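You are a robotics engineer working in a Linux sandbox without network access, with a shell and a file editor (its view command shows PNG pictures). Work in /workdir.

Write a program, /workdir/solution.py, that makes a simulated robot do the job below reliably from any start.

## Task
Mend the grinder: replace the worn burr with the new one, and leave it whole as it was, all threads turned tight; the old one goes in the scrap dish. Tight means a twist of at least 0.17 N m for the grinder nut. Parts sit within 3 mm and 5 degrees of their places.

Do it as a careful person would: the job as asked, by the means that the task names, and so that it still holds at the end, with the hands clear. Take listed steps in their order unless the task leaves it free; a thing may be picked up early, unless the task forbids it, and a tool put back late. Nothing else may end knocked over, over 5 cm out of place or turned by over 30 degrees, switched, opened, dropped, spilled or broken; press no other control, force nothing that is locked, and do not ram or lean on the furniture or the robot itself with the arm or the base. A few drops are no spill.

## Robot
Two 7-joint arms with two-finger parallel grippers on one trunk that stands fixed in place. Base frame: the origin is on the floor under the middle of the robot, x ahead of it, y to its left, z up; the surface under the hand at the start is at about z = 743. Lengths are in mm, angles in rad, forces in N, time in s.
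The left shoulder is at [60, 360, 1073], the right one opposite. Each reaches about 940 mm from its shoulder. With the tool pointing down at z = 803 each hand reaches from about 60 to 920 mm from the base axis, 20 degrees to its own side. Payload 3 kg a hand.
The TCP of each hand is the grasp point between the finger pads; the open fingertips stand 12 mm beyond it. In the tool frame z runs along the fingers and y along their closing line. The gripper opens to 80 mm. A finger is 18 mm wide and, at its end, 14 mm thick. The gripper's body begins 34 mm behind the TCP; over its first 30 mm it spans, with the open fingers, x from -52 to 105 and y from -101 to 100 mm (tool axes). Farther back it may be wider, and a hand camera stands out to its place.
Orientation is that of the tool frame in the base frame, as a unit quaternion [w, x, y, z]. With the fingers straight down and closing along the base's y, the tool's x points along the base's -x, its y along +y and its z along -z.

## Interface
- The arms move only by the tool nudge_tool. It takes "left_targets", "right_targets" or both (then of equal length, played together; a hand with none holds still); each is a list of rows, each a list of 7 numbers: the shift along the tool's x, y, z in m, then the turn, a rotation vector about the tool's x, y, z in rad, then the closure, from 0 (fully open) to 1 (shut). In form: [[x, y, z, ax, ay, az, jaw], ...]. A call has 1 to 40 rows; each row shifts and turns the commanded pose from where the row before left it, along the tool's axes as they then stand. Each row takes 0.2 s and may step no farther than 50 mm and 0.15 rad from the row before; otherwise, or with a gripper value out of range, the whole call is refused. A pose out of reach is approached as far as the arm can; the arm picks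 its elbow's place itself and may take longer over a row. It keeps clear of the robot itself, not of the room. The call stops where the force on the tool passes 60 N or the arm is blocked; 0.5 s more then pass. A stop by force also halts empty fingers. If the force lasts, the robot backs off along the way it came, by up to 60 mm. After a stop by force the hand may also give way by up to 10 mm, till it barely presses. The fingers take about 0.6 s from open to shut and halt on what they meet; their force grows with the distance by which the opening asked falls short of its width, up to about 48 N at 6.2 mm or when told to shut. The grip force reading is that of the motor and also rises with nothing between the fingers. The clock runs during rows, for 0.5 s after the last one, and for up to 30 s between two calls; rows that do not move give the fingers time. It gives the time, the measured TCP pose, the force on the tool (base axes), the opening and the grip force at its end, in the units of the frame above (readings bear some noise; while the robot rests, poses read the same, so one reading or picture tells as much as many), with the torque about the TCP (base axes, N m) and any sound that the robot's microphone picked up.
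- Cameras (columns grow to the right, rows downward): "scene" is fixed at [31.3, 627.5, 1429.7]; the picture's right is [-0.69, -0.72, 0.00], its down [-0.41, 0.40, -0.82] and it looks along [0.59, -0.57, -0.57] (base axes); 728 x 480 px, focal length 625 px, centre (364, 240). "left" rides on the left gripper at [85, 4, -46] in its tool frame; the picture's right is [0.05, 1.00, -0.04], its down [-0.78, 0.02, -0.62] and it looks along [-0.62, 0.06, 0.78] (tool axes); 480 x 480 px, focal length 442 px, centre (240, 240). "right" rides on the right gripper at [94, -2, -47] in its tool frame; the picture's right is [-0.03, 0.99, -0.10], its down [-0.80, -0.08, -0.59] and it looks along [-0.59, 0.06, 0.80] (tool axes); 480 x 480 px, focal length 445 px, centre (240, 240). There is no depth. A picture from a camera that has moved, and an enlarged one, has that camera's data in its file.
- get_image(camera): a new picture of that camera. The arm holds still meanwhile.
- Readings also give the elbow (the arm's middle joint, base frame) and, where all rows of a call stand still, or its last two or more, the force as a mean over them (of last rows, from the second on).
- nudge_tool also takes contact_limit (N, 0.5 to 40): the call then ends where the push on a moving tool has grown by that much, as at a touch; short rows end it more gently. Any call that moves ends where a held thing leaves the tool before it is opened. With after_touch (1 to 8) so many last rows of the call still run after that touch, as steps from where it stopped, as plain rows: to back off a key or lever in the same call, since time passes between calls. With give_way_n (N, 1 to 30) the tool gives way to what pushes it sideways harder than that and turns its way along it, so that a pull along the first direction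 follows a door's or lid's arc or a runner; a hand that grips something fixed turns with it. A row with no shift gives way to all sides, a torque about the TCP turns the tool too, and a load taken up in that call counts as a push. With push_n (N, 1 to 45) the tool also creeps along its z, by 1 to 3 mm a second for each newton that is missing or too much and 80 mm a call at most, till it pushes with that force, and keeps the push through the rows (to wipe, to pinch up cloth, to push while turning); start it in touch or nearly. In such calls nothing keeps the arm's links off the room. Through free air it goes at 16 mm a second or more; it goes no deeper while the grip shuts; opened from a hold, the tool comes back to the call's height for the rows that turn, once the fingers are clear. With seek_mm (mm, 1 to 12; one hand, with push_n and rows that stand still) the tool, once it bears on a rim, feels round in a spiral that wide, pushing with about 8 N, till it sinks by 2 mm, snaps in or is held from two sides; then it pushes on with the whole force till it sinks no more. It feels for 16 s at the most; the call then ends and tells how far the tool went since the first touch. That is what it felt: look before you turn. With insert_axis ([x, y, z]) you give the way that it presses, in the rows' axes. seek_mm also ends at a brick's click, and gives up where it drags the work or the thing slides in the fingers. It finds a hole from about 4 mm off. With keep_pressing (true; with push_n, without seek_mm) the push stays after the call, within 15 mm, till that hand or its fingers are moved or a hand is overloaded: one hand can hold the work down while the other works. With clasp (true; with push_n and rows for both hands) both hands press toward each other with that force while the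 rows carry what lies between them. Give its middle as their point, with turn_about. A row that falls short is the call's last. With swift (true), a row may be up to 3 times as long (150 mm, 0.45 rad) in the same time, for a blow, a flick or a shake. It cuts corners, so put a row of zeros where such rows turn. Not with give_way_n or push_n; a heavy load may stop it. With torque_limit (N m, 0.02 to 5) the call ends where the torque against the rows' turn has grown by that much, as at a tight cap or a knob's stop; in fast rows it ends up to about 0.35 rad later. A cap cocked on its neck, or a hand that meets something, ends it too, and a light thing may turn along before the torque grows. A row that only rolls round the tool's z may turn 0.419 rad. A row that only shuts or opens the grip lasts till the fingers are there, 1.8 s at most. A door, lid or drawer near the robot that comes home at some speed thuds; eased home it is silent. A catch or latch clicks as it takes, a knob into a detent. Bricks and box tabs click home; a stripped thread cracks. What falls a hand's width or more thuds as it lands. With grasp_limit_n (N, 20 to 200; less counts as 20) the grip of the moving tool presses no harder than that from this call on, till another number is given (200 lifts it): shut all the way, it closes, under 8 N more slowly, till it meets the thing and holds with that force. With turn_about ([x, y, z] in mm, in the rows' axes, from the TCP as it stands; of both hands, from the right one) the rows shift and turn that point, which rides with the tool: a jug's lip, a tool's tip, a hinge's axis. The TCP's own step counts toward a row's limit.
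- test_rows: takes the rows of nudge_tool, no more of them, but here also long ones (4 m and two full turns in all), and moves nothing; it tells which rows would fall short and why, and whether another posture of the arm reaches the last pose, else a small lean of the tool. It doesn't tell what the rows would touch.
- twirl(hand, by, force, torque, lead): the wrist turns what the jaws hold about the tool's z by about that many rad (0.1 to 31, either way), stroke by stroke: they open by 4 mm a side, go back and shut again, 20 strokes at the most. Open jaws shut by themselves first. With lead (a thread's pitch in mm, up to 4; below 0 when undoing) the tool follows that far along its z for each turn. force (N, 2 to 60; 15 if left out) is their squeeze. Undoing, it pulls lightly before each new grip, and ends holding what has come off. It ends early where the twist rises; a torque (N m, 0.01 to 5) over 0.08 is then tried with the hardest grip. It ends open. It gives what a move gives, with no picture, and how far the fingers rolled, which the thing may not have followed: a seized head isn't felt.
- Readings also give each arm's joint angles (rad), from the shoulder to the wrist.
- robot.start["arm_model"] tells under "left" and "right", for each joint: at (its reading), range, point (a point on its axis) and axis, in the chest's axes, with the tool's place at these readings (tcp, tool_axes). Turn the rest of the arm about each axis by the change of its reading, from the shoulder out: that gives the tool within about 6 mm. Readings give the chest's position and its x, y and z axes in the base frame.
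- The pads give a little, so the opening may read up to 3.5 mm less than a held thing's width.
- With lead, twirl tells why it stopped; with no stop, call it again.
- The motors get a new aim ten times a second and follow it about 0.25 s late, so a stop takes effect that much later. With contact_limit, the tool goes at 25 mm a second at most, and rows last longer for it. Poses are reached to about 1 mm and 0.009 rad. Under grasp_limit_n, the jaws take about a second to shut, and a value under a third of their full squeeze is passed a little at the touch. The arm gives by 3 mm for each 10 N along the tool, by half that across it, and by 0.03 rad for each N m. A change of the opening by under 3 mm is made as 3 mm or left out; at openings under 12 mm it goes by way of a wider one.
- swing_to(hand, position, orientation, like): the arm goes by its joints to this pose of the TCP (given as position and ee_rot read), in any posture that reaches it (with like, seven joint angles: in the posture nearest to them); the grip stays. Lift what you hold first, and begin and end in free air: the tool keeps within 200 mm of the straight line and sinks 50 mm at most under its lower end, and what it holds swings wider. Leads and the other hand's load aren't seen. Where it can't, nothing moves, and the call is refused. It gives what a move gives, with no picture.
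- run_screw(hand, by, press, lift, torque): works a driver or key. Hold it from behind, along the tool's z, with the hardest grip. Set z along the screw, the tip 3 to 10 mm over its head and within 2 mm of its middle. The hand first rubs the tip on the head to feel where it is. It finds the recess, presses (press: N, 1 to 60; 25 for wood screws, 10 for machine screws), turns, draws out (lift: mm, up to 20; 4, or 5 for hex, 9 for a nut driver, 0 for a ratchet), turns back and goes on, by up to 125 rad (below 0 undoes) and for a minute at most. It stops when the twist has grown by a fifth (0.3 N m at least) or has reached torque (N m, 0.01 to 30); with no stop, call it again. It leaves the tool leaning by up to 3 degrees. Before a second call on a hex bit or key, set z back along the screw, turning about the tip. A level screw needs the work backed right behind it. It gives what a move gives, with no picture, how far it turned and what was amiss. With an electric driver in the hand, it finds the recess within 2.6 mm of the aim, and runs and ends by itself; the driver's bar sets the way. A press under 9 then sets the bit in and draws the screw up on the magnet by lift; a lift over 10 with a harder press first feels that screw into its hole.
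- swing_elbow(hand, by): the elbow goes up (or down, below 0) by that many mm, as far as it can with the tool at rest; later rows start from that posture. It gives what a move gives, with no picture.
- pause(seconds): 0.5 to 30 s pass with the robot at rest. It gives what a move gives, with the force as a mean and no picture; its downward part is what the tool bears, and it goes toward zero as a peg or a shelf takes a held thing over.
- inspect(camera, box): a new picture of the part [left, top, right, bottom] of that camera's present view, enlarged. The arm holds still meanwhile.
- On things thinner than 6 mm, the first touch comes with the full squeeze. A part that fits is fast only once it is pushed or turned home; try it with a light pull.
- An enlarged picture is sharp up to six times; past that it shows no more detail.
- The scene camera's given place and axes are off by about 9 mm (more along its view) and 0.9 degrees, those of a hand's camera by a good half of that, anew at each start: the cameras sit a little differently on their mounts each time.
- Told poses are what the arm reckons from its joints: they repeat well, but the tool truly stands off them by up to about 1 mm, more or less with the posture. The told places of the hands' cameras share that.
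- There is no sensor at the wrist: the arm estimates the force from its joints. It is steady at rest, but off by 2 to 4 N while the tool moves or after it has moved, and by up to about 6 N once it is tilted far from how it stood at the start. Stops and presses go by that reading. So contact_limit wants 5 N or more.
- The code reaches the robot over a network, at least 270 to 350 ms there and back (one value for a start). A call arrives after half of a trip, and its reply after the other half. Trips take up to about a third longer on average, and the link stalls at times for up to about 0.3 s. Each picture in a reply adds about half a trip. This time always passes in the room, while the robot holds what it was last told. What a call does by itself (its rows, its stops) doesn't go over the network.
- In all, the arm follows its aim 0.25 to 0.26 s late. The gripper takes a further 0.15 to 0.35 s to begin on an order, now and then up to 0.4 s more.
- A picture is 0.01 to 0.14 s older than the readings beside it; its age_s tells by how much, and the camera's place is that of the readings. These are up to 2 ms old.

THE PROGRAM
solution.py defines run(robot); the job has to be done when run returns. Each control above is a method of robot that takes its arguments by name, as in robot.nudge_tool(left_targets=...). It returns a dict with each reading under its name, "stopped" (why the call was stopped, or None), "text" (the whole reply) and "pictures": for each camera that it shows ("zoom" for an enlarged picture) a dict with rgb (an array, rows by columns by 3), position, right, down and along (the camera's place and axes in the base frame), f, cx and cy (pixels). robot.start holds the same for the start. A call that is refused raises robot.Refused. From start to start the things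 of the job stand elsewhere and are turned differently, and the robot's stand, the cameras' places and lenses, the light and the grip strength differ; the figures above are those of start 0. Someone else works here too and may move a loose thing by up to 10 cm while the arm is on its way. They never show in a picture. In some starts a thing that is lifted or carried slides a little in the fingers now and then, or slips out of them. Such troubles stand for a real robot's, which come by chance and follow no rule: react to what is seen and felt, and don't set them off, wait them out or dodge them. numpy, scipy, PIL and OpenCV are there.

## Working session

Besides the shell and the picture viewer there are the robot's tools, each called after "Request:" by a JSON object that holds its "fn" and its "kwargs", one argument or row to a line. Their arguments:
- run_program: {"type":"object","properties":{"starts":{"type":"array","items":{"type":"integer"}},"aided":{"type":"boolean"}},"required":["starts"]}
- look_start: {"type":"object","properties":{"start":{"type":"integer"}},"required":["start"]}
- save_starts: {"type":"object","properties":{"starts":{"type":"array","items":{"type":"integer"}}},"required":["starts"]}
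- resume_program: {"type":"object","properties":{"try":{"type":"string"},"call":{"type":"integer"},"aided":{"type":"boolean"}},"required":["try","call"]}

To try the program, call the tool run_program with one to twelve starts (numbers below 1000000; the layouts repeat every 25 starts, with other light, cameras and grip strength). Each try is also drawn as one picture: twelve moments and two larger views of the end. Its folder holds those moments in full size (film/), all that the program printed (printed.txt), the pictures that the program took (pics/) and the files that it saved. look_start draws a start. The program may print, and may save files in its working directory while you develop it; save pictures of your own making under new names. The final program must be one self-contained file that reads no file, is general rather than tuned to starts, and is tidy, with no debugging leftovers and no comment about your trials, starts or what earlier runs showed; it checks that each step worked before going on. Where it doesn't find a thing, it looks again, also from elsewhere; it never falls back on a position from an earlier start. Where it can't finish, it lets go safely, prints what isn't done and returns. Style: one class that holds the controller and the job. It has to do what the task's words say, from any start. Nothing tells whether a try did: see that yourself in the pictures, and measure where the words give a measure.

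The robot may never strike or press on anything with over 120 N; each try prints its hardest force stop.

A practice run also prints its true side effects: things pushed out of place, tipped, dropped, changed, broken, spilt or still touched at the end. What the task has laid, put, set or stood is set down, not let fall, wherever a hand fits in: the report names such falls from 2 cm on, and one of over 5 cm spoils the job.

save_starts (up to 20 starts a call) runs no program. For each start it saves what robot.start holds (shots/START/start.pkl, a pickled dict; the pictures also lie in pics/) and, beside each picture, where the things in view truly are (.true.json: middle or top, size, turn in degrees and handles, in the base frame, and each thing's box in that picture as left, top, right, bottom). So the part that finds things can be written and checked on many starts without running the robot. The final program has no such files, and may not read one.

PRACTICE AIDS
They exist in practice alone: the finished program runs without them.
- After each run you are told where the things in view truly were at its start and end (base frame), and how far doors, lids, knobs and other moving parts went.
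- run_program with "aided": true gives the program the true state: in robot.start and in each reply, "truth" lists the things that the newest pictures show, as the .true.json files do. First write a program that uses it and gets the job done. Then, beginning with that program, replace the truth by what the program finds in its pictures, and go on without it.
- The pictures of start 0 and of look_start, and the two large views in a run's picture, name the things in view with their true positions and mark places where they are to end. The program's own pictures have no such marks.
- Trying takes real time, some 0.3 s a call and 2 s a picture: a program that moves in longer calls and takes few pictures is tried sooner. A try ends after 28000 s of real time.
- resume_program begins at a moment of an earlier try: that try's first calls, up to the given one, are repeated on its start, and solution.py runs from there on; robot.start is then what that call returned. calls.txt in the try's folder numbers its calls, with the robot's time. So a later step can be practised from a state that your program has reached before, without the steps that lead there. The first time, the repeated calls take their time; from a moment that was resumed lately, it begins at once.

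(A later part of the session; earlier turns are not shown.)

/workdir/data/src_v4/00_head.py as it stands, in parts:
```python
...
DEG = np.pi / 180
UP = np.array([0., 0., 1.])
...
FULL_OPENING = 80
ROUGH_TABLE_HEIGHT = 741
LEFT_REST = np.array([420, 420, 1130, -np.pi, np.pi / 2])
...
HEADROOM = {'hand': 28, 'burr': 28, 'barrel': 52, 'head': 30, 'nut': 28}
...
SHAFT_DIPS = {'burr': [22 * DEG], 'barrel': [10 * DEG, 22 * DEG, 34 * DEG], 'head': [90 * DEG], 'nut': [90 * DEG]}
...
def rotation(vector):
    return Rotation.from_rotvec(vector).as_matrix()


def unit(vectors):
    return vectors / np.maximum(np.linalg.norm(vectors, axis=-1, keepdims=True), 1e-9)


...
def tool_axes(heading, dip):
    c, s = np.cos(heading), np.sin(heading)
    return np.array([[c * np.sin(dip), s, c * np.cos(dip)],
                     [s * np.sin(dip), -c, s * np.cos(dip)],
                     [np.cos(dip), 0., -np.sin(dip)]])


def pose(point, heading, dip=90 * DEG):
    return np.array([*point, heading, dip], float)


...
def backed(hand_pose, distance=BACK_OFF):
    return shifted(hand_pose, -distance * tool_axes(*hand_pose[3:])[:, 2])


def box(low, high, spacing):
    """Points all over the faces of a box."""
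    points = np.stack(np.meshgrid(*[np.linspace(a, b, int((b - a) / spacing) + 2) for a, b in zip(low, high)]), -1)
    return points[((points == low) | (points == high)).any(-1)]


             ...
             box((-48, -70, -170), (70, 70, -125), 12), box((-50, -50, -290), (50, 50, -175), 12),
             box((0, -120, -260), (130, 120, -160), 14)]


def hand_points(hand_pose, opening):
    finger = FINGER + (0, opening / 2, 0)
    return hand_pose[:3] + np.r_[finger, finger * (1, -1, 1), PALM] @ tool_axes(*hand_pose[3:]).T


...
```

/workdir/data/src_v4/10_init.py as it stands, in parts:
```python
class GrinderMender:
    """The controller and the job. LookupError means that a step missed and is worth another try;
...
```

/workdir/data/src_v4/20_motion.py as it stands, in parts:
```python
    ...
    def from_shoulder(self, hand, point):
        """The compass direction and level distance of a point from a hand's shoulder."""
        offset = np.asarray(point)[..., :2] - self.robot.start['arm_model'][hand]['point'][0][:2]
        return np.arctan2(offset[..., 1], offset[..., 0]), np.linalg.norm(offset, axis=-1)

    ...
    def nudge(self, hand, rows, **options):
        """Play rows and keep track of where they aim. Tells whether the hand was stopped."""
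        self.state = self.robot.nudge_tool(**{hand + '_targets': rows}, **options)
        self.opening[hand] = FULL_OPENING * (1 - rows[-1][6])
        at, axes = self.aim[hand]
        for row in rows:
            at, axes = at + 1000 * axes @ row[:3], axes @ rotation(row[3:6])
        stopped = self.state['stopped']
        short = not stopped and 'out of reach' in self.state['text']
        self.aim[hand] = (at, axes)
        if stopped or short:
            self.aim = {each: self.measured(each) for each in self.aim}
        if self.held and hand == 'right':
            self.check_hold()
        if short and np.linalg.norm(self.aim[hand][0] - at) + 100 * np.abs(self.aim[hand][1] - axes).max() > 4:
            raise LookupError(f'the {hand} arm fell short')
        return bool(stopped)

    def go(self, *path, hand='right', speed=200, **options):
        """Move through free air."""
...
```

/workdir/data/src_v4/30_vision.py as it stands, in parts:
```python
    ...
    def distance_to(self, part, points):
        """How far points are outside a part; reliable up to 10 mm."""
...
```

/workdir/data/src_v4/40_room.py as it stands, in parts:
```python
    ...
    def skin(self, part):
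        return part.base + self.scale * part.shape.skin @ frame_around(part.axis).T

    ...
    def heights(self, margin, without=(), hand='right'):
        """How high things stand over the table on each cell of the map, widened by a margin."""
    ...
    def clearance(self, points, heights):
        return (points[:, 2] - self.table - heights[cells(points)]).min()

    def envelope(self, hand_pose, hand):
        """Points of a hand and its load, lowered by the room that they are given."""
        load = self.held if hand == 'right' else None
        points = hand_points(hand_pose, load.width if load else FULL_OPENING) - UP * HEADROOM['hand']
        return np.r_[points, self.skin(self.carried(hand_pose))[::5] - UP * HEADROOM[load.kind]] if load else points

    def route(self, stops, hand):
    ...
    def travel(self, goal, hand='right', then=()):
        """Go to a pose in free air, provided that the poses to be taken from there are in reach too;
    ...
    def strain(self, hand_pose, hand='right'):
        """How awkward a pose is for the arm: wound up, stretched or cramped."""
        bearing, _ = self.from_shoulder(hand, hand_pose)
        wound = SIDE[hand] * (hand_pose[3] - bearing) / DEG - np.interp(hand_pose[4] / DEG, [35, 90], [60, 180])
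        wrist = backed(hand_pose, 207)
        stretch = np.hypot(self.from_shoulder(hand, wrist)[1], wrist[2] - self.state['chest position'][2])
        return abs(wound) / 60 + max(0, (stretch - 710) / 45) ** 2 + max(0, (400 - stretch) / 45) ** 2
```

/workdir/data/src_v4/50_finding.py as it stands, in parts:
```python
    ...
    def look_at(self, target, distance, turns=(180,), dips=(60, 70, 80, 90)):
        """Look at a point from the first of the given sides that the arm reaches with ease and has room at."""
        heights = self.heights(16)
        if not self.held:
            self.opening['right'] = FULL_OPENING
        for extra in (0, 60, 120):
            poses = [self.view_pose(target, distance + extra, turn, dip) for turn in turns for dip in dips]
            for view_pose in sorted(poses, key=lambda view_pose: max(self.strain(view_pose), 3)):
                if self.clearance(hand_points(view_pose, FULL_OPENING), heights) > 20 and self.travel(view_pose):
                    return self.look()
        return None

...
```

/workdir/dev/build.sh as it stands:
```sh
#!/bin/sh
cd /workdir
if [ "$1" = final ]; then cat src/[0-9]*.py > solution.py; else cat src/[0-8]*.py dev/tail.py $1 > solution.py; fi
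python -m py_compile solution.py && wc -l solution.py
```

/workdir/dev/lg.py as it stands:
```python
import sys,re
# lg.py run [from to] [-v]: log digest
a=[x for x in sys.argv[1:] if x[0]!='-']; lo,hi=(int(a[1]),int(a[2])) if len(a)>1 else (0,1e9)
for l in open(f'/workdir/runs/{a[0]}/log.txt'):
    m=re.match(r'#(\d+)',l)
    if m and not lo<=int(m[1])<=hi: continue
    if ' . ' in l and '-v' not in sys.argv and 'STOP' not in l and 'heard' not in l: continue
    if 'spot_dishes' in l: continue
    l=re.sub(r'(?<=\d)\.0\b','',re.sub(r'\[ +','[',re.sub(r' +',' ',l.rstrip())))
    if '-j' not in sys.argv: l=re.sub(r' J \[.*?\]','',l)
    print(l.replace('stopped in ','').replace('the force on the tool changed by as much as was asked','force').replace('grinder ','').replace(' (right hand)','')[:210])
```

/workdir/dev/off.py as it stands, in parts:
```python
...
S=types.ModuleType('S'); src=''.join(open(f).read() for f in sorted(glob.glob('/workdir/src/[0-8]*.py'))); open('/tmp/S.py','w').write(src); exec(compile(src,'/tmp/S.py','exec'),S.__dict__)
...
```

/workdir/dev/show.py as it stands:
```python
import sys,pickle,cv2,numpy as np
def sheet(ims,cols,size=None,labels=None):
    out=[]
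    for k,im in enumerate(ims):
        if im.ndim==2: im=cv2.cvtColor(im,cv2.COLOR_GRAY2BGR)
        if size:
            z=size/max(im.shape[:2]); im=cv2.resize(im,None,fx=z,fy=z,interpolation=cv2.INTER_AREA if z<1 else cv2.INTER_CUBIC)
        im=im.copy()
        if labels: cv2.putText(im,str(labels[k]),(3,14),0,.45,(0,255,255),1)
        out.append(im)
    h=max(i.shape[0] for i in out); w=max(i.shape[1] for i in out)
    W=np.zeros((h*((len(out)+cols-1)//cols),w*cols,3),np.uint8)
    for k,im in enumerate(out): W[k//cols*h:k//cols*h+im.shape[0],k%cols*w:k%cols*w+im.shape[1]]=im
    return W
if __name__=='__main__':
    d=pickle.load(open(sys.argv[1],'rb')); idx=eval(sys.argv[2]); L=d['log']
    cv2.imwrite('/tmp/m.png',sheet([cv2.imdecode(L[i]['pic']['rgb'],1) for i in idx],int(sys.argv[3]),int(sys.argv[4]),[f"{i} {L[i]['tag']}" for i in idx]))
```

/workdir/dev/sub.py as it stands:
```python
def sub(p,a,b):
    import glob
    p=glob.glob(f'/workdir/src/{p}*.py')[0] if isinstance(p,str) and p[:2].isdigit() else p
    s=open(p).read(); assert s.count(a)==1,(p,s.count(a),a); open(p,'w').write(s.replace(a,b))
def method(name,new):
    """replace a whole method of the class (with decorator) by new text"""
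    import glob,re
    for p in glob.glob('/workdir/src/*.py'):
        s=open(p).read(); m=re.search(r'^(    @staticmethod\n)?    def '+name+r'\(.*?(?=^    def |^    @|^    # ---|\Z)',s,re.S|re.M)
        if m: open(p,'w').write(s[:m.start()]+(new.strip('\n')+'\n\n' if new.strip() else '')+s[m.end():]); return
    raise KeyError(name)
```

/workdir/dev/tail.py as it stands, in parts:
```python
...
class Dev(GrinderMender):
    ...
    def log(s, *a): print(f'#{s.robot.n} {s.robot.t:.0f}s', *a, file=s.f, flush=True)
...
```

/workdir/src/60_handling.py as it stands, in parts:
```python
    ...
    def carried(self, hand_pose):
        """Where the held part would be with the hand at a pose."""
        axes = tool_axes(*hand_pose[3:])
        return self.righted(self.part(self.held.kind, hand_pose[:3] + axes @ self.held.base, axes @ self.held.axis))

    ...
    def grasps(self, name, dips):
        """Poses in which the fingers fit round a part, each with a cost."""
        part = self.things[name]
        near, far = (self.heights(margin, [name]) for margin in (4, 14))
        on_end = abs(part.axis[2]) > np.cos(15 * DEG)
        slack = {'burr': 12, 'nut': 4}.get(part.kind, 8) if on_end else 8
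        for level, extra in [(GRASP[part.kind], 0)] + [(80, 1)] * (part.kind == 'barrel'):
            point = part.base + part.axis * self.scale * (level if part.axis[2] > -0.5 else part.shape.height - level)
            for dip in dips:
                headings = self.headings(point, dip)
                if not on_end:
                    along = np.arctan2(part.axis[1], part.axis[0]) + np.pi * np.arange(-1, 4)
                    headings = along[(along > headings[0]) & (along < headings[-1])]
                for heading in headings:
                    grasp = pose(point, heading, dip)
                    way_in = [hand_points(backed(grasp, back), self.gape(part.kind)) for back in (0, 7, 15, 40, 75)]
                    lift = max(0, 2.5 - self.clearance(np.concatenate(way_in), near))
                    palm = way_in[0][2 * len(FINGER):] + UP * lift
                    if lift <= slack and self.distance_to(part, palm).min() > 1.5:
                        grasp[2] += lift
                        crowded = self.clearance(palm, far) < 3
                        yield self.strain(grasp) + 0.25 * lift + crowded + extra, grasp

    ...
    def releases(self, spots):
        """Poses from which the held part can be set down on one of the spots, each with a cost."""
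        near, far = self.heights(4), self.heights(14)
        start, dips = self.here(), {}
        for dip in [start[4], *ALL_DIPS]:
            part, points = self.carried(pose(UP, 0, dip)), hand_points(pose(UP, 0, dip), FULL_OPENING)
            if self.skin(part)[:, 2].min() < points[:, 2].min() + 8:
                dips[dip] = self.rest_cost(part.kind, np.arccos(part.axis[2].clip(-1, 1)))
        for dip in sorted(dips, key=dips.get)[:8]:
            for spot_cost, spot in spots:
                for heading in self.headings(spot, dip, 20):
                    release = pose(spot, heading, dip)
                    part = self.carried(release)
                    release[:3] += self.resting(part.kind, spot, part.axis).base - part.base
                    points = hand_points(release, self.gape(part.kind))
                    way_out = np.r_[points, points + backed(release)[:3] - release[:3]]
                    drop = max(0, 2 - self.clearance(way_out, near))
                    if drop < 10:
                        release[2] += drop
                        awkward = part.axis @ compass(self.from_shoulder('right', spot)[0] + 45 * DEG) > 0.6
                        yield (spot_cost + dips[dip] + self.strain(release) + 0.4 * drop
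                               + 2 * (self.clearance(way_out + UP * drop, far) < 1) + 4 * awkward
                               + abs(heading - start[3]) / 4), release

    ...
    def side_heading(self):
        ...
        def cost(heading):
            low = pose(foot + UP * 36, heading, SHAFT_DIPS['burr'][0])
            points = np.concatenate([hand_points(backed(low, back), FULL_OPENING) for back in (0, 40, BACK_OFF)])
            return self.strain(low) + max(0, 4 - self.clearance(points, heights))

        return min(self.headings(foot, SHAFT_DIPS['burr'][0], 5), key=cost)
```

View /workdir/runs/035_start76/film.png

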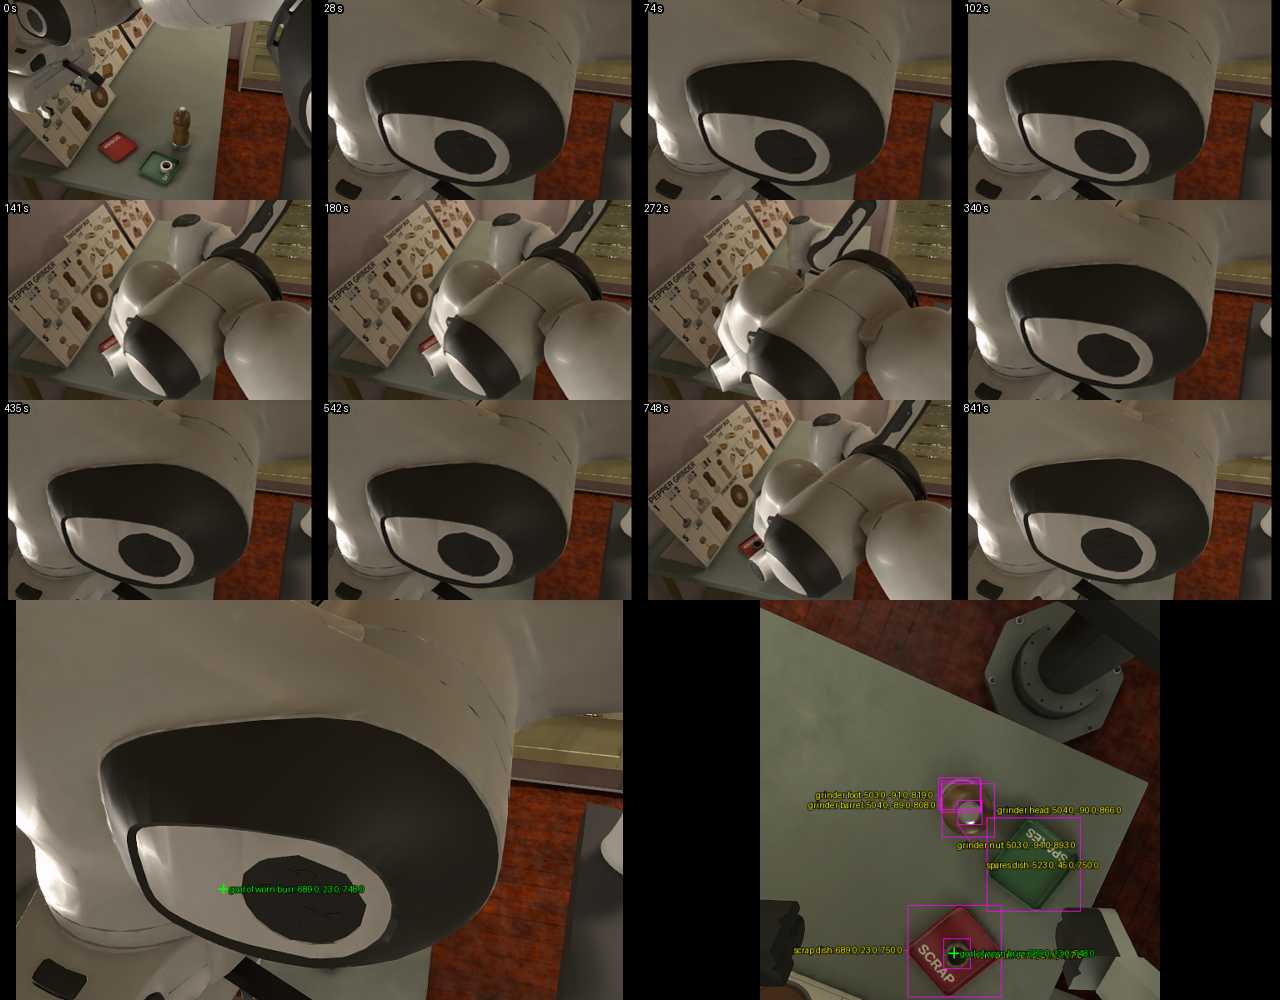

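```bash
cd /workdir && python dev/lg.py 035_start70 168 175 -v | cut -c1-200; cat > dev/arm.py <<'E'
import pickle,numpy as np,glob,re,sys
from scipy.spatial.transform import Rotation as R
np.set_printoptions(suppress=True,precision=2,linewidth=200)
sys.path.insert(0,'/workdir')
def fk(m,q,chest):
    P=np.array(m['point'],float); A=np.array(m['axis'],float); t=np.array(m['tcp'],float)
    for i in range(7):
        r=R.from_rotvec(A[i]/np.linalg.norm(A[i])*(q[i]-m['at'][i])).as_matrix()
        P[i+1:]=P[i]+(P[i+1:]-P[i])@r.T; A[i+1:]=A[i+1:]@r.T; t=P[i]+r@(t-P[i])
    return P+chest,A,t+chest
def load(pats):
    out=[]
    for f in sorted(sum([glob.glob(p) for p in pats],[])):
        try: d=pickle.load(open(f+'/state.pkl','rb'))
        except Exception as e: continue
        st=d['start']; table=d['saves'][max(d['saves'])]['table']
        for l in open(f+'/log.txt'):
            m=re.search(r'#(\d+) \S+ +\. (\S+) ([rl]) \d+ \[(.*?)\] \[(.*?)\].* J \[(.*?)\]',l)
            if not m or int(m[1])<46: continue
            v=lambda s:np.array(s.split(),float)
            hand='right' if m[3]=='r' else 'left'
            P,A,t=fk(st['arm_model'][hand],v(m[6]),np.array(st['chest position']))
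            n=(P[4]-P[0])/np.linalg.norm(P[4]-P[0]); left=np.cross([0,0,1],n); left/=np.linalg.norm(left); up=np.cross(n,left)
            e=P[3]-P[0]; p=v(m[4]); hd=v(m[5])
            bearing=np.degrees(np.arctan2(p[1]-P[0][1],p[0]-P[0][0]))
            out.append(dict(run=f,n=int(m[1]),who=m[2],hand=hand,p=p,hd=hd,table=table,P=P,A=A,q=v(m[6]),swivel=np.degrees(np.arctan2(e@left,e@up)),wound=hd[0]-bearing,leant='leant' in l or 'blocked' in l))
    return out
if __name__=='__main__':
    D=load(['runs/03[345]_*']); pickle.dump(D,open('data/arm.pkl','wb'))
    for lo,hi in((0,30),(30,55),(55,80),(80,130)):
        print('dip',lo,hi)
        for w in range(0,360,40):
            s=[d['swivel'] for d in D if d['hand']=='right' and lo<=d['hd'][1]<hi and w<=d['wound']<w+40 and d['p'][2]<130]
            if s: print('   wound',w,len(s),np.percentile(s,[0,5,50,95,100]).round())
    s=[d for d in D if d['hand']=='left' and d['hd'][1]<10]
    print('left',np.percentile([d['swivel'] for d in s],[0,50,100]),s[5]['A'][5],s[5]['q'],s[5]['P'][4],s[5]['table'])
    print(np.array(pickle.load(open('runs/035_start76/state.pkl','rb'))['start']['arm_model']['left']['axis']))
E
python dev/arm.py
```

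```text
#168 468s TRUE worn burr [599, -40, 939] tilt 1 yaw -72
#168 468s . follow>go r 1 [598.8 -41.4 203.7] [89 23] e [0.7 0 -0.3] F [-4 2 -2.2] Tz -0.52 op 36.8
#169 476s TRUE worn burr [658, 80, 900] tilt 8 yaw -73
#169 476s . follow>go r 40 [658.2 80.8 164.7] [88 30] e [0.7 0.3 -0.2] F [-4.4 1.4 -1.6] Tz -0.48 op 36.8
#170 484s TRUE worn burr [681, 127, 784] tilt 8 yaw -77
#170 484s . follow>go r 31 [680.6 128.1 53.8] [88 32] e [0 0.3 -0.1] F [-1.5 2.2 -1.2] Tz -0.18 op 36.8
#171 485s TRUE worn burr [684, 128, 782] tilt 8 yaw -77
#171 485s . set_down>creep r 8 [683.3 128.9 51.3] [88 32] e [0 0 0] F [-2.1 2.6 -2.6] Tz -0.37 op 36.8 STOP row 4: the arm was blocked (hand on something outside); the comman the right wrist leant on 
#172 487s TRUE worn burr [686, 129, 780] tilt 8 yaw -77
#172 487s . set_down>creep r 8 [685.9 130 49.4] [88 32] e [0 0 0] F [-2.1 3 -1.6] Tz -0.35 op 36.8 STOP row 5: the arm was blocked; the commanded pose is now the measured the right wrist leant on some
#173 488s TRUE worn burr [687, 125, 759] tilt 0 yaw -74
#173 488s . let_go>grip r 1 [686 130.1 49.4] [88 32] e [0.1 0.1 0] F [-1.9 2.9 -1.2] Tz -0.34 op 49.6 the right wrist leant on something, up to 5 N
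#174 490s . let_go>go r 6 [683.2 66.2 89.4] [88 32] e [-0.4 0.1 0.7] F [-2.7 3.6 -1.5] Tz -0.51 op 49.6 the right wrist leant on something, up to 5 N
#174 490s set_down ->
#174 490s scrap worn burr -> False
#174 490s == scrap worn burr
dip 0 30
   wound 0 55 [-27. -21.  -2.  35.  37.]
   wound 40 820 [-72. -43.  -5.  13.  29.]
   wound 80 37 [-23. -22.  -9.   4.   9.]
   wound 120 12 [-14. -14.  -9.  -5.  -5.]
   wound 160 4 [-4. -4. -4. -4. -4.]
   wound 240 1 [-4. -4. -4. -4. -4.]
   wound 280 7 [-4. -4. -0.  0.  0.]
dip 30 55
   wound 0 32 [-66. -66. -13.   0.   0.]
   wound 40 136 [-50. -36.  -9.   4.  11.]
   wound 80 75 [-26. -23. -10.   5.  15.]
   wound 120 20 [-10. -10.  -5.   0.   0.]
   wound 160 8 [-5. -5.  0.  5.  5.]
   wound 200 2 [-15. -15. -15. -15. -15.]
   wound 240 33 [-31. -31.  -0.  37.  39.]
   wound 280 11 [-40. -40. -28.  -5.  -5.]
dip 55 80
   wound 80 4 [-7. -7. -5. -2. -2.]
   wound 120 2 [-4. -4. -4. -3. -3.]
dip 80 130
   wound 80 14 [-18. -10.  10.  29.  29.]
   wound 120 13 [ 0.  0. 24. 28. 28.]
   wound 160 728 [-25. -11.  -0.  18.  57.]
   wound 200 32 [-10.  -7.  -3.  28.  29.]
   wound 240 20 [-30. -30.  -8.  13.  16.]
left [-4.96 13.12 22.68] [-0.76  0.57 -0.32] [0.  0.8 0.3 2.1 1.1 1.5 0.3] [501.93 225.5  895.37] 742.0940130461672
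[[ 0.    0.   -1.  ]
 [ 0.16  0.99  0.  ]
 [-0.21  0.04 -0.98]
 [ 0.24  0.97 -0.02]
 [-0.9   0.23  0.37]
 [ 0.25  0.97  0.  ]
 [ 0.   -0.    1.  ]]
```

```bash
cd /workdir && cat dev/off.py && python - <<'E'
import sys; sys.path.insert(0,'dev')
from sub import *
sub('00','''             box((0, -120, -260), (130, 120, -160), 14)]
''','''             box((0, -120, -260), (130, 120, -160), 14)]
# The wrist and the forearm, from the joint between them, whose axis is y.
WRIST = box((-42, -50, -48), (60, 44, 44), 24)
FOREARM = box((-45, -45, -260), (45, 125, 45), 24)
''')
sub('40','''    def envelope(self, hand_pose, hand):
        """Points of a hand and its load, lowered by the room that they are given."""
        load = self.held if hand == 'right' else None
        points = hand_points(hand_pose, load.width if load else FULL_OPENING) - UP * HEADROOM['hand']
        return np.r_[points, self.skin(self.carried(hand_pose))[::5] - UP * HEADROOM[load.kind]] if load else points
''','''    def arm_points(self, hand_pose):
        """Points of the right wrist and forearm, with the elbow up and swung to either side."""
        shoulder = np.add(self.state['chest position'], self.robot.start['arm_model']['right']['point'][0])
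        along, behind, clouds = tool_axes(*hand_pose[3:])[:, 2], backed(hand_pose, HAND_LENGTH)[:3], []
        for swing in (-30 * DEG, 0, 30 * DEG):
            wrist = behind
            for _ in range(3):
                stretch, ahead = np.linalg.norm(wrist - shoulder), unit(wrist - shoulder)
                cosine = (stretch ** 2 + FOREARM_LENGTH ** 2 - UPPER_ARM_LENGTH ** 2) / (2 * stretch * FOREARM_LENGTH)
                elbow_axis = rotation(ahead * swing) @ unit(np.cross(UP, ahead))
                forearm = rotation(elbow_axis * (np.arccos(min(cosine, 1)) + FOREARM_KINK)) @ ahead
                joint = unit(np.cross(forearm, along))
                wrist = behind - WRIST_OFFSET * np.cross(along, joint)
            clouds += [wrist + points @ [np.cross(way, joint), joint, way]
                       for points, way in ((WRIST, along), (FOREARM, forearm))]
        return np.concatenate(clouds)

    def arm_room(self, hand_pose, heights):
        """The clearance of the right wrist and forearm at a pose, and as the hand backs off from it."""
        return self.clearance(np.r_[self.arm_points(hand_pose), self.arm_points(backed(hand_pose))], heights)

    def envelope(self, hand_pose, hand):
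        """Points of a hand and what goes with it, lowered by the room that they are given."""
        if hand == 'left':
            return hand_points(hand_pose, FULL_OPENING) - UP * HEADROOM['hand']
        load = self.held
        points = np.r_[hand_points(hand_pose, load.width if load else FULL_OPENING), self.arm_points(hand_pose)]
        points -= UP * HEADROOM['hand']
        return np.r_[points, self.skin(self.carried(hand_pose))[::5] - UP * HEADROOM[load.kind]] if load else points
''')
sub('00','''ROUGH_TABLE_HEIGHT''','''UPPER_ARM_LENGTH, FOREARM_LENGTH, FOREARM_KINK, WRIST_OFFSET, HAND_LENGTH = 327, 393, 12 * DEG, 88, 207
ROUGH_TABLE_HEIGHT''')
sub('40','backed(hand_pose, 207)','backed(hand_pose, HAND_LENGTH)')
E
dev/build.sh
```

```text
"""offline helpers: load the sections as a module, replay logged pictures"""
import sys,glob,pickle,types,time,cv2,numpy as np
sys.path.insert(0,'/workdir/dev')
from show import sheet
S=types.ModuleType('S'); src=''.join(open(f).read() for f in sorted(glob.glob('/workdir/src/[0-8]*.py'))); open('/tmp/S.py','w').write(src); exec(compile(src,'/tmp/S.py','exec'),S.__dict__)
np.set_printoptions(suppress=True,linewidth=200,precision=2)
NAMES={'foot':'grinder foot','barrel':'grinder barrel','head':'grinder head','nut':'grinder nut','burr':'worn burr'}
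def pic(e):
    p=dict(e['pic']); p['rgb']=cv2.imdecode(p['rgb'],1)[...,::-1]; return p
def mender(d,s=None):
    st=dict(d['start'])
    if 'pictures' not in st: st['pictures']=pickle.load(open(f'/workdir/shots/{s}/start.pkl','rb'))['pictures']
    return S.GrinderMender(types.SimpleNamespace(start=st))
def view(m,e):
    p=pic(e); v=m.digest(p); v.im=np.ascontiguousarray(p['rgb'][...,::-1]); return v
def draw(m,v,parts,size=400,crop=True):
    P,n,_=m.outline(v,parts); uv,ins,_=m.project(v,P)
    if not ins.any(): return cv2.resize(v.im,(size,size))
    uv,n=uv[ins],n[ins]; g=m.nearest_edges(v,uv,n,1.5)[1]
    c=(uv.max(0)+uv.min(0))/2; z=size/(np.ptp(uv,axis=0).max()+30)
    if not crop: c=np.array([240,240]); z=size/480
    im=cv2.warpAffine(v.im,np.array([[z,0,size/2-z*c[0]],[0,z,size/2-z*c[1]]]),(size,size),flags=cv2.INTER_CUBIC)
    for p,k in zip(uv,g): cv2.circle(im,tuple(np.round((p-c)*z+size/2).astype(int)),1,(0,255,0) if k else (0,0,255),-1)
    return im
def calibrated(s):
    d=pickle.load(open(f'/workdir/data/a{s}.pkl','rb')); L=d['log']; f=L[4]['truth']['grinder foot']
    m=mender(d,s); V=[view(m,e) for e in L]
    P=[m.part(n,np.r_[f['centre'][:2],m.table+S.SEAT[n]]) for n in ('foot','barrel','head','nut')]; W=[]
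    for v in V[:11]:
        sc,e=m.sweep(v,P,S.square(40,2))
        if sc>0.5: v.error=e; W.append(v)
    m.fit(W,P,[16,14,12,10,8,6,5,4,3,3,2,2,2],shift=(15,15,10),play=(.5,.5,.3),calibrate=True)
    return m,V,L,P
import json,os
def folder(run): return run if os.path.isdir(run) else f'/workdir/runs/{run}'
def pictures(run):
    """call number -> picture file"""
    d=folder(run); calls=[int(l.split()[0]) for l in open(d+'/calls.txt') if 'get_image' in l]
    files=sorted((f for f in glob.glob(d+'/pics/*_right.png') if '000_' not in f),key=lambda f:int(os.path.basename(f).split('_')[0]))
    return dict(sorted(zip(calls[::-1],files[::-1])))
def load(f):
    p={k:np.array(v) if isinstance(v,list) else v for k,v in json.load(open(f[:-4]+'.json')).items()}; p['rgb']=cv2.imread(f)[...,::-1]; return p
def restore(run,call):
    """the mender as it was at the last snapshot before a call, and a function giving views by call number"""
    d=pickle.load(open(folder(run)+'/state.pkl','rb')); m=S.GrinderMender(types.SimpleNamespace(start=d['start']))
    ks=[k for k in d['saves'] if k<=call]
    if ks: vars(m).update(d['saves'][max(ks)])
    P=pictures(run)
    def V(n):
        p=load(P[n]); v=m.digest(p); v.im=np.ascontiguousarray(p['rgb'][...,::-1]); return v
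    return m,V
1531 solution.py
```

```bash
cd /workdir && cat > dev/arm2.py <<'E'
from off import *
import itertools
D=pickle.load(open('/workdir/data/arm.pkl','rb')); tot=0
for run,g in itertools.groupby(D,key=lambda d:d['run']):
    st=pickle.load(open('/workdir/'+run+'/state.pkl','rb')); m=S.GrinderMender(types.SimpleNamespace(start=st['start']))
    for d in g:
        if d['hand']!='right' or not (d['leant'] or d['who'] in('close_on>grip','let_go>grip')) or d['hd'][1]>80: continue
        vars(m).update(st['saves'][max(k for k in st['saves'] if k<=d['n'])]); tot+=1
        p=S.pose(d['p']+S.UP*m.table,*np.radians(d['hd'])); P=m.arm_points(p)
        c=[m.clearance(P,m.heights(k)) for k in (8,14)]+[m.arm_room(p,m.heights(14))]
        if d['leant'] or c[2]<15: print(run[5:],d['n'],d['who'],d['p'].round(),d['hd'],'wound',round(d['wound']),'sw',round(d['swivel']),np.round(c),'LEANT'*d['leant'])
print(tot,len(P)); t=time.time(); [m.arm_points(p) for _ in range(100)]; print((time.time()-t)*10,'ms')
E
python dev/arm2.py
```

```text
034_start58 187 close_on>grip [351. 140.  30.] [135.  38.] wound 75 sw -11 [35. 24.  9.] 
034_start59 193 close_on>grip [565.  49.  29.] [69. 38.] wound 30 sw -13 [31. 14. 14.] 
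034_start60 166 let_go>grip [557. 225.  22.] [120.  32.] wound 70 sw -17 [-37. -37. -37.] 
034_start61 206 close_on>grip [384. -17.  28.] [77. 26.] wound 30 sw -3 [102. -27. -27.] 
034_start66 170 let_go>grip [746. 133.  25.] [346.  38.] wound 310 sw -40 [13. 13. 13.] 
035_start59 164 let_go>grip [774.  27.  24.] [98. 32.] wound 70 sw -6 [28. -4. -4.] 
035_start68 170 let_go>grip [545.  62.  22.] [131.  32.] wound 90 sw -10 [47.  5.  5.] 
035_start68 192 close_on>grip [375.  54.  27.] [83. 32.] wound 30 sw -10 [ -0. -30. -30.] 
035_start70 171 set_down>creep [683. 129.  51.] [88. 32.] wound 50 sw -21 [ 0. -9. -9.] LEANT
035_start70 172 set_down>creep [686. 130.  49.] [88. 32.] wound 50 sw -16 [  8. -12. -12.] LEANT
035_start70 173 let_go>grip [686. 130.  49.] [88. 32.] wound 50 sw -16 [  1. -12. -12.] LEANT
035_start70 174 let_go>go [683.  66.  89.] [88. 32.] wound 54 sw -18 [16.  9.  9.] LEANT
035_start71 161 let_go>grip [711. -98.  26.] [272.  46.] wound 250 sw 0 [6. 5. 5.] 
035_start71 191 close_on>grip [678. 140.  29.] [104.  50.] wound 65 sw 0 [-43. -43. -43.] 
035_start72 165 let_go>grip [698. 144.  24.] [88. 38.] wound 50 sw -17 [-30. -34. -34.] 
035_start72 187 close_on>grip [539. 194.  29.] [145.  50.] wound 96 sw -11 [-3. -3. -3.] 
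035_start74 172 let_go>grip [640.  84.  26.] [108.  27.] wound 71 sw -16 [21.  7.  7.] 
035_start74 346 close_on>go [ 686. -244.   38.] [265.  38.] wound 255 sw 35 [-49. -61. -61.] LEANT
035_start74 349 close_on>grip [ 683. -271.   17.] [265.  38.] wound 257 sw 39 [-58. -65. -65.] 
035_start76 160 follow>go [690.  22.  50.] [341.  32.] wound 310 sw -9 [-53. -53. -53.] LEANT
035_start76 162 let_go>grip [690.  22.  23.] [341.  32.] wound 310 sw -5 [-75. -80. -80.] 
035_start77 165 let_go>grip [592. -25.  26.] [142.  38.] wound 110 sw -10 [17. 14. 14.] 
201 1476
0.8135509490966797 ms
```

```bash
cd /workdir && python - <<'E'
import sys; sys.path.insert(0,'dev')
from sub import *
sub('60','''                    if lift <= slack and self.distance_to(part, palm).min() > 1.5:
                        grasp[2] += lift
''','''                    grasp[2] += lift
                    if lift <= slack and self.distance_to(part, palm).min() > 1.5 and self.arm_room(grasp, far) > 0:
''')
sub('60','''                    if drop < 10:
                        release[2] += drop
''','''                    release[2] += drop
                    if drop < 10 and self.arm_room(release, far) > 0:
''')
sub('60','''            return self.strain(low) + max(0, 4 - self.clearance(points, heights))
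''','''            return self.strain(low) + max(0, 4 - self.clearance(points, heights), 4 - self.arm_room(low, heights))
''')
sub('50','''                if self.clearance(hand_points(view_pose, FULL_OPENING), heights) > 20 and self.travel(view_pose):
''','''                points = np.r_[hand_points(view_pose, FULL_OPENING), self.arm_points(view_pose)]
                if self.clearance(points, heights) > 20 and self.travel(view_pose):
''')
sub('20','''            raise LookupError(f'the {hand} arm fell short')
''','''            raise LookupError(f'the {hand} arm fell short')
        if 'leant on' in self.state['text']:
            raise LookupError('an arm brushed against something')
''')
E
dev/build.sh; cat > dev/arm3.py <<'E'
from off import *
for run in sorted(glob.glob('/workdir/runs/03[45]_*')):
    st=pickle.load(open(run+'/state.pkl','rb')); m=S.GrinderMender(types.SimpleNamespace(start=st['start']))
    L=open(run+'/log.txt').read().split('\n'); out=[run[-2:]]
    def at(step): 
        n=[int(l.split()[0][1:]) for l in L if l.endswith('== '+step)][0]; vars(m).update(pickle.loads(pickle.dumps(st['saves'][n])))
    def show(o):
        o=sorted(o,key=S.RATING); return f"n={len(o):3d} "+(f"c={o[0][0]:4.1f} w={(o[0][1][3]-m.from_shoulder('right',o[0][1])[0])/S.DEG:3.0f} d={o[0][1][4]/S.DEG:3.0f}" if o else ' '*18)
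    at('scrap worn burr'); g=sorted(m.grasps('worn burr',S.SHAFT_DIPS['burr']),key=S.RATING); out+=['worn',show(g)]
    p=m.things.pop('worn burr'); ax=S.tool_axes(*g[0][1][3:]); m.aim['right']=(g[0][1][:3]+S.UP*160,ax)
    m.held=types.SimpleNamespace(name='worn burr',kind='burr',width=37,base=(p.base-g[0][1][:3])@ax,axis=S.UP@ax)
    m.here=lambda hand='right':g[0][1]
    out+=['| dish',show(m.releases([(0,m.dishes['scrap dish'].middle)]))]; m.held=None
    at('put_on new burr'); t=time.time(); out+=['| new',show((c+4*q[4],q) for c,q in m.grasps('new burr',S.BURR_DIPS)),f'{time.time()-t:.1f}s']
    at('put_on barrel'); out+=['| barrel',show(m.grasps('barrel',S.SHAFT_DIPS['barrel']))]
    print(*out)
E
python dev/arm3.py
```

```text
1534 solution.py
55 worn n= 20 c= 2.0 w= 45 d= 22 | dish n= 76 c= 2.8 w= 70 d= 32 | new n= 66 c= 6.8 w=110 d= 50 0.3s | barrel n= 67 c= 0.0 w= 60 d= 10
57 worn n= 15 c= 2.0 w= 45 d= 22 | dish n= 75 c= 5.8 w= 90 d= 38 | new n= 51 c= 5.3 w= 45 d= 32 0.3s | barrel n= 60 c= 0.0 w= 60 d= 10
58 worn n= 17 c= 1.6 w= 60 d= 22 | dish n= 84 c= 4.0 w= 70 d= 38 | new n= 81 c= 5.4 w= 75 d= 38 0.3s | barrel n= 56 c= 0.0 w= 60 d= 10
59 worn n=  8 c= 2.2 w= 30 d= 22 | dish n=  0                    | new n= 22 c= 6.2 w= 30 d= 38 0.2s | barrel n= 28 c= 0.5 w= 30 d= 10
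60 worn n= 20 c= 2.7 w= 60 d= 22 | dish n= 84 c= 7.1 w= 90 d= 46 | new n= 56 c= 7.2 w=135 d= 44 0.3s | barrel n= 73 c= 0.0 w= 60 d= 10
61 worn n=  1 c= 5.5 w=300 d= 22 | dish n= 79 c= 5.0 w=110 d= 38 | new n= 57 c= 6.6 w=150 d= 38 0.3s | barrel n= 36 c= 0.0 w= 60 d= 10
62 worn n= 15 c= 2.3 w=105 d= 22 | dish n= 63 c= 8.1 w=270 d= 38 | new n= 72 c= 4.8 w= 30 d= 44 0.4s | barrel n= 62 c= 0.0 w= 60 d= 10
63 worn n= 20 c= 2.1 w= 90 d= 22 | dish n= 75 c= 4.0 w= 90 d= 38 | new n= 71 c= 5.3 w=120 d= 26 0.3s | barrel n= 60 c= 0.0 w= 60 d= 10
64 worn n= 12 c= 2.2 w= 45 d= 22 | dish n= 83 c= 3.6 w= 30 d= 32 | new n= 12 c= 6.0 w= 30 d= 38 0.2s | barrel n= 41 c= 1.5 w= 30 d= 10
65 worn n= 15 c= 2.4 w= 90 d= 22 | dish n= 54 c= 4.8 w= 70 d= 32 | new n= 44 c= 4.7 w= 45 d= 38 0.3s | barrel n= 68 c= 0.0 w= 60 d= 10
66 worn n= 12 c= 1.7 w= 60 d= 22 | dish n= 65 c=10.9 w=310 d= 38 | new n= 60 c= 5.6 w= 60 d= 38 0.3s | barrel n= 55 c= 0.0 w= 60 d= 10
67 worn n= 16 c= 2.0 w= 60 d= 22 | dish n= 86 c= 3.6 w=110 d= 32 | new n= 44 c= 5.0 w= 30 d= 26 0.3s | barrel n= 44 c= 0.0 w= 60 d= 10
59 worn n= 15 c= 2.8 w= 60 d= 22 | dish n= 78 c= 6.5 w= 70 d= 27 | new n= 38 c= 7.0 w=270 d= 38 0.3s | barrel n= 39 c= 0.5 w= 30 d= 10
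68 worn n=  3 c= 1.5 w= 60 d= 22 | dish n= 78 c= 3.3 w= 90 d= 32 | new n= 62 c= 6.3 w=105 d= 44 0.3s | barrel n= 43 c= 0.0 w= 60 d= 10
69 worn n= 20 c= 1.6 w= 60 d= 22 | dish n= 79 c= 2.8 w= 70 d= 32 | new n= 73 c= 4.2 w= 90 d= 44 0.3s | barrel n= 59 c= 0.0 w= 60 d= 10
70 worn n= 16 c= 2.6 w= 60 d= 22 | dish n= 70 c= 8.2 w=310 d= 32 | new n= 76 c= 5.1 w= 95 d= 50 0.3s | barrel n= 69 c= 0.0 w= 60 d= 10
71 worn n=  4 c= 5.7 w=315 d= 22 | dish n= 17 c=10.5 w=250 d= 38 | new n= 57 c= 9.1 w=315 d= 32 0.3s | barrel n= 34 c= 1.0 w= 60 d= 10
72 worn n= 17 c= 2.7 w= 60 d= 22 | dish n= 60 c= 6.0 w= 70 d= 32 | new n= 51 c= 9.3 w=285 d= 38 0.4s | barrel n= 62 c= 0.0 w= 60 d= 10
73 worn n= 20 c= 2.7 w= 60 d= 22 | dish n= 71 c= 2.1 w= 70 d= 38 | new n= 57 c= 6.2 w=120 d= 38 0.3s | barrel n= 38 c= 0.2 w= 75 d= 10
74 worn n= 20 c= 2.4 w=105 d= 22 | dish n= 78 c= 5.5 w= 90 d= 32 | new n= 57 c= 5.4 w=165 d= 44 0.3s | barrel n= 63 c= 0.0 w= 60 d= 10
75 worn n= 16 c= 1.9 w= 75 d= 22 | dish n= 52 c= 8.1 w= 90 d= 46 | new n= 48 c= 6.5 w=105 d= 38 0.3s | barrel n= 27 c= 0.0 w= 60 d= 10
76 worn n= 15 c= 1.8 w= 60 d= 22 | dish n= 51 c= 8.3 w=290 d= 38 | new n= 12 c= 8.3 w=285 d= 26 0.2s | barrel n= 32 c= 0.0 w= 60 d= 10
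77 worn n= 10 c= 1.6 w= 60 d= 22 | dish n= 73 c= 6.6 w=110 d= 38 | new n= 77 c= 5.9 w= 75 d= 44 0.3s | barrel n= 58 c= 0.0 w= 60 d= 10
78 worn n=  3 c= 2.5 w=120 d= 22 | dish n= 62 c= 3.3 w= 90 d= 32 | new n= 54 c= 6.5 w=135 d= 38 0.3s | barrel n= 67 c= 0.0 w= 60 d= 10
```

```bash
cd /workdir && sed 's/^for run in sorted(glob.glob(.*/S.GrinderMender.arm_room=lambda *a:99\nfor run in sorted(glob.glob("\/workdir\/runs\/03[45]_*")):/' dev/arm3.py > dev/arm4.py && python dev/arm4.py
```

```text
55 worn n= 20 c= 2.0 w= 45 d= 22 | dish n= 88 c= 2.8 w= 70 d= 32 | new n= 66 c= 6.8 w=110 d= 50 0.2s | barrel n= 67 c= 0.0 w= 60 d= 10
57 worn n= 15 c= 2.0 w= 45 d= 22 | dish n= 82 c= 5.8 w= 90 d= 38 | new n= 51 c= 5.3 w= 45 d= 32 0.2s | barrel n= 60 c= 0.0 w= 60 d= 10
58 worn n= 17 c= 1.6 w= 60 d= 22 | dish n= 89 c= 4.0 w= 70 d= 38 | new n= 81 c= 5.4 w= 75 d= 38 0.2s | barrel n= 56 c= 0.0 w= 60 d= 10
59 worn n=  8 c= 2.2 w= 30 d= 22 | dish n=  0                    | new n= 22 c= 6.2 w= 30 d= 38 0.2s | barrel n= 30 c= 0.5 w= 30 d= 10
60 worn n= 20 c= 2.7 w= 60 d= 22 | dish n= 94 c= 3.6 w= 70 d= 32 | new n= 56 c= 7.2 w=135 d= 44 0.2s | barrel n= 73 c= 0.0 w= 60 d= 10
61 worn n=  1 c= 5.5 w=300 d= 22 | dish n= 84 c= 5.0 w=110 d= 38 | new n= 62 c= 4.6 w= 30 d= 26 0.2s | barrel n= 41 c= 0.0 w= 60 d= 10
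62 worn n= 15 c= 2.3 w=105 d= 22 | dish n= 66 c= 8.1 w=270 d= 38 | new n= 73 c= 4.8 w= 30 d= 44 0.2s | barrel n= 62 c= 0.0 w= 60 d= 10
63 worn n= 20 c= 2.1 w= 90 d= 22 | dish n= 86 c= 4.0 w= 90 d= 38 | new n= 71 c= 5.3 w=120 d= 26 0.2s | barrel n= 60 c= 0.0 w= 60 d= 10
64 worn n= 12 c= 2.2 w= 45 d= 22 | dish n= 84 c= 3.6 w= 30 d= 32 | new n= 12 c= 6.0 w= 30 d= 38 0.2s | barrel n= 47 c= 1.5 w= 30 d= 10
65 worn n= 15 c= 2.4 w= 90 d= 22 | dish n= 55 c= 4.8 w= 70 d= 32 | new n= 44 c= 4.7 w= 45 d= 38 0.2s | barrel n= 68 c= 0.0 w= 60 d= 10
66 worn n= 12 c= 1.7 w= 60 d= 22 | dish n= 67 c=10.9 w=310 d= 38 | new n= 60 c= 5.6 w= 60 d= 38 0.2s | barrel n= 56 c= 0.0 w= 60 d= 10
67 worn n= 16 c= 2.0 w= 60 d= 22 | dish n= 87 c= 3.6 w=110 d= 32 | new n= 44 c= 5.0 w= 30 d= 26 0.2s | barrel n= 48 c= 0.0 w= 60 d= 10
59 worn n= 15 c= 2.8 w= 60 d= 22 | dish n= 86 c= 6.4 w= 70 d= 32 | new n= 38 c= 7.0 w=270 d= 38 0.2s | barrel n= 50 c= 0.5 w= 30 d= 10
68 worn n=  3 c= 1.5 w= 60 d= 22 | dish n= 87 c= 3.3 w= 90 d= 32 | new n= 67 c= 4.8 w= 30 d= 26 0.2s | barrel n= 43 c= 0.0 w= 60 d= 10
69 worn n= 20 c= 1.6 w= 60 d= 22 | dish n= 87 c= 2.8 w= 70 d= 32 | new n= 73 c= 4.2 w= 90 d= 44 0.2s | barrel n= 59 c= 0.0 w= 60 d= 10
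70 worn n= 16 c= 2.6 w= 60 d= 22 | dish n= 80 c= 3.8 w= 50 d= 38 | new n= 76 c= 5.1 w= 95 d= 50 0.2s | barrel n= 70 c= 0.0 w= 60 d= 10
71 worn n=  4 c= 5.7 w=315 d= 22 | dish n= 22 c=10.5 w=250 d= 38 | new n= 63 c= 5.3 w= 50 d= 50 0.2s | barrel n= 46 c= 1.0 w= 60 d= 10
72 worn n= 17 c= 2.7 w= 60 d= 22 | dish n= 71 c= 4.2 w= 50 d= 38 | new n= 55 c= 9.2 w= 95 d= 50 0.2s | barrel n= 62 c= 0.0 w= 60 d= 10
73 worn n= 20 c= 2.7 w= 60 d= 22 | dish n= 80 c= 2.1 w= 70 d= 38 | new n= 57 c= 6.2 w=120 d= 38 0.2s | barrel n= 42 c= 0.2 w= 75 d= 10
74 worn n= 20 c= 2.4 w=105 d= 22 | dish n= 86 c= 2.9 w= 70 d= 32 | new n= 57 c= 5.4 w=165 d= 44 0.3s | barrel n= 63 c= 0.0 w= 60 d= 10
75 worn n= 16 c= 1.9 w= 75 d= 22 | dish n= 64 c= 8.1 w= 90 d= 46 | new n= 48 c= 6.5 w=105 d= 38 0.2s | barrel n= 39 c= 0.0 w= 60 d= 10
76 worn n= 15 c= 1.8 w= 60 d= 22 | dish n= 58 c= 7.8 w=310 d= 32 | new n= 12 c= 8.3 w=285 d= 26 0.2s | barrel n= 39 c= 0.0 w= 60 d= 10
77 worn n= 10 c= 1.6 w= 60 d= 22 | dish n= 78 c= 6.6 w=110 d= 38 | new n= 77 c= 5.9 w= 75 d= 44 0.2s | barrel n= 58 c= 0.0 w= 60 d= 10
78 worn n=  3 c= 2.5 w=120 d= 22 | dish n= 78 c= 3.3 w= 90 d= 32 | new n= 54 c= 6.5 w=135 d= 38 0.2s | barrel n= 67 c= 0.0 w= 60 d= 10
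```

```bash
cd /workdir && cat > dev/maps.py <<'E'
from off import *
ims=[]
for r in sys.argv[2:]:
    run='/workdir/runs/'+r; st=pickle.load(open(run+'/state.pkl','rb')); m=S.GrinderMender(types.SimpleNamespace(start=st['start']))
    L=open(run+'/log.txt').read().split('\n'); n=[int(l.split()[0][1:]) for l in L if l.endswith('== '+sys.argv[1])][0]; vars(m).update(st['saves'][n])
    h=m.heights(2); im=cv2.applyColorMap(np.clip(np.sqrt(h)*20,0,255).astype(np.uint8),cv2.COLORMAP_JET); im[(h==0)&m.top]=200; im[(h==0)&~m.top]=60
    im=np.ascontiguousarray(im[:450,150:700][::-1,::-1]); cv2.putText(im,r,(5,440),0,.6,(255,255,255),2); cv2.circle(im,(549-170,449),5,(0,0,255),-1); ims.append(im)
while len(ims)%3: ims.append(ims[0]*0)
cv2.imwrite('/workdir/pics/maps.png',cv2.resize(np.vstack([np.hstack(ims[i:i+3]) for i in range(0,len(ims),3)]),None,fx=.8,fy=.8,interpolation=cv2.INTER_AREA))
E
python dev/maps.py "scrap worn burr" 034_start61 035_start68 035_start71 035_start78 035_start76 035_start72
```

```text
(no output)
```

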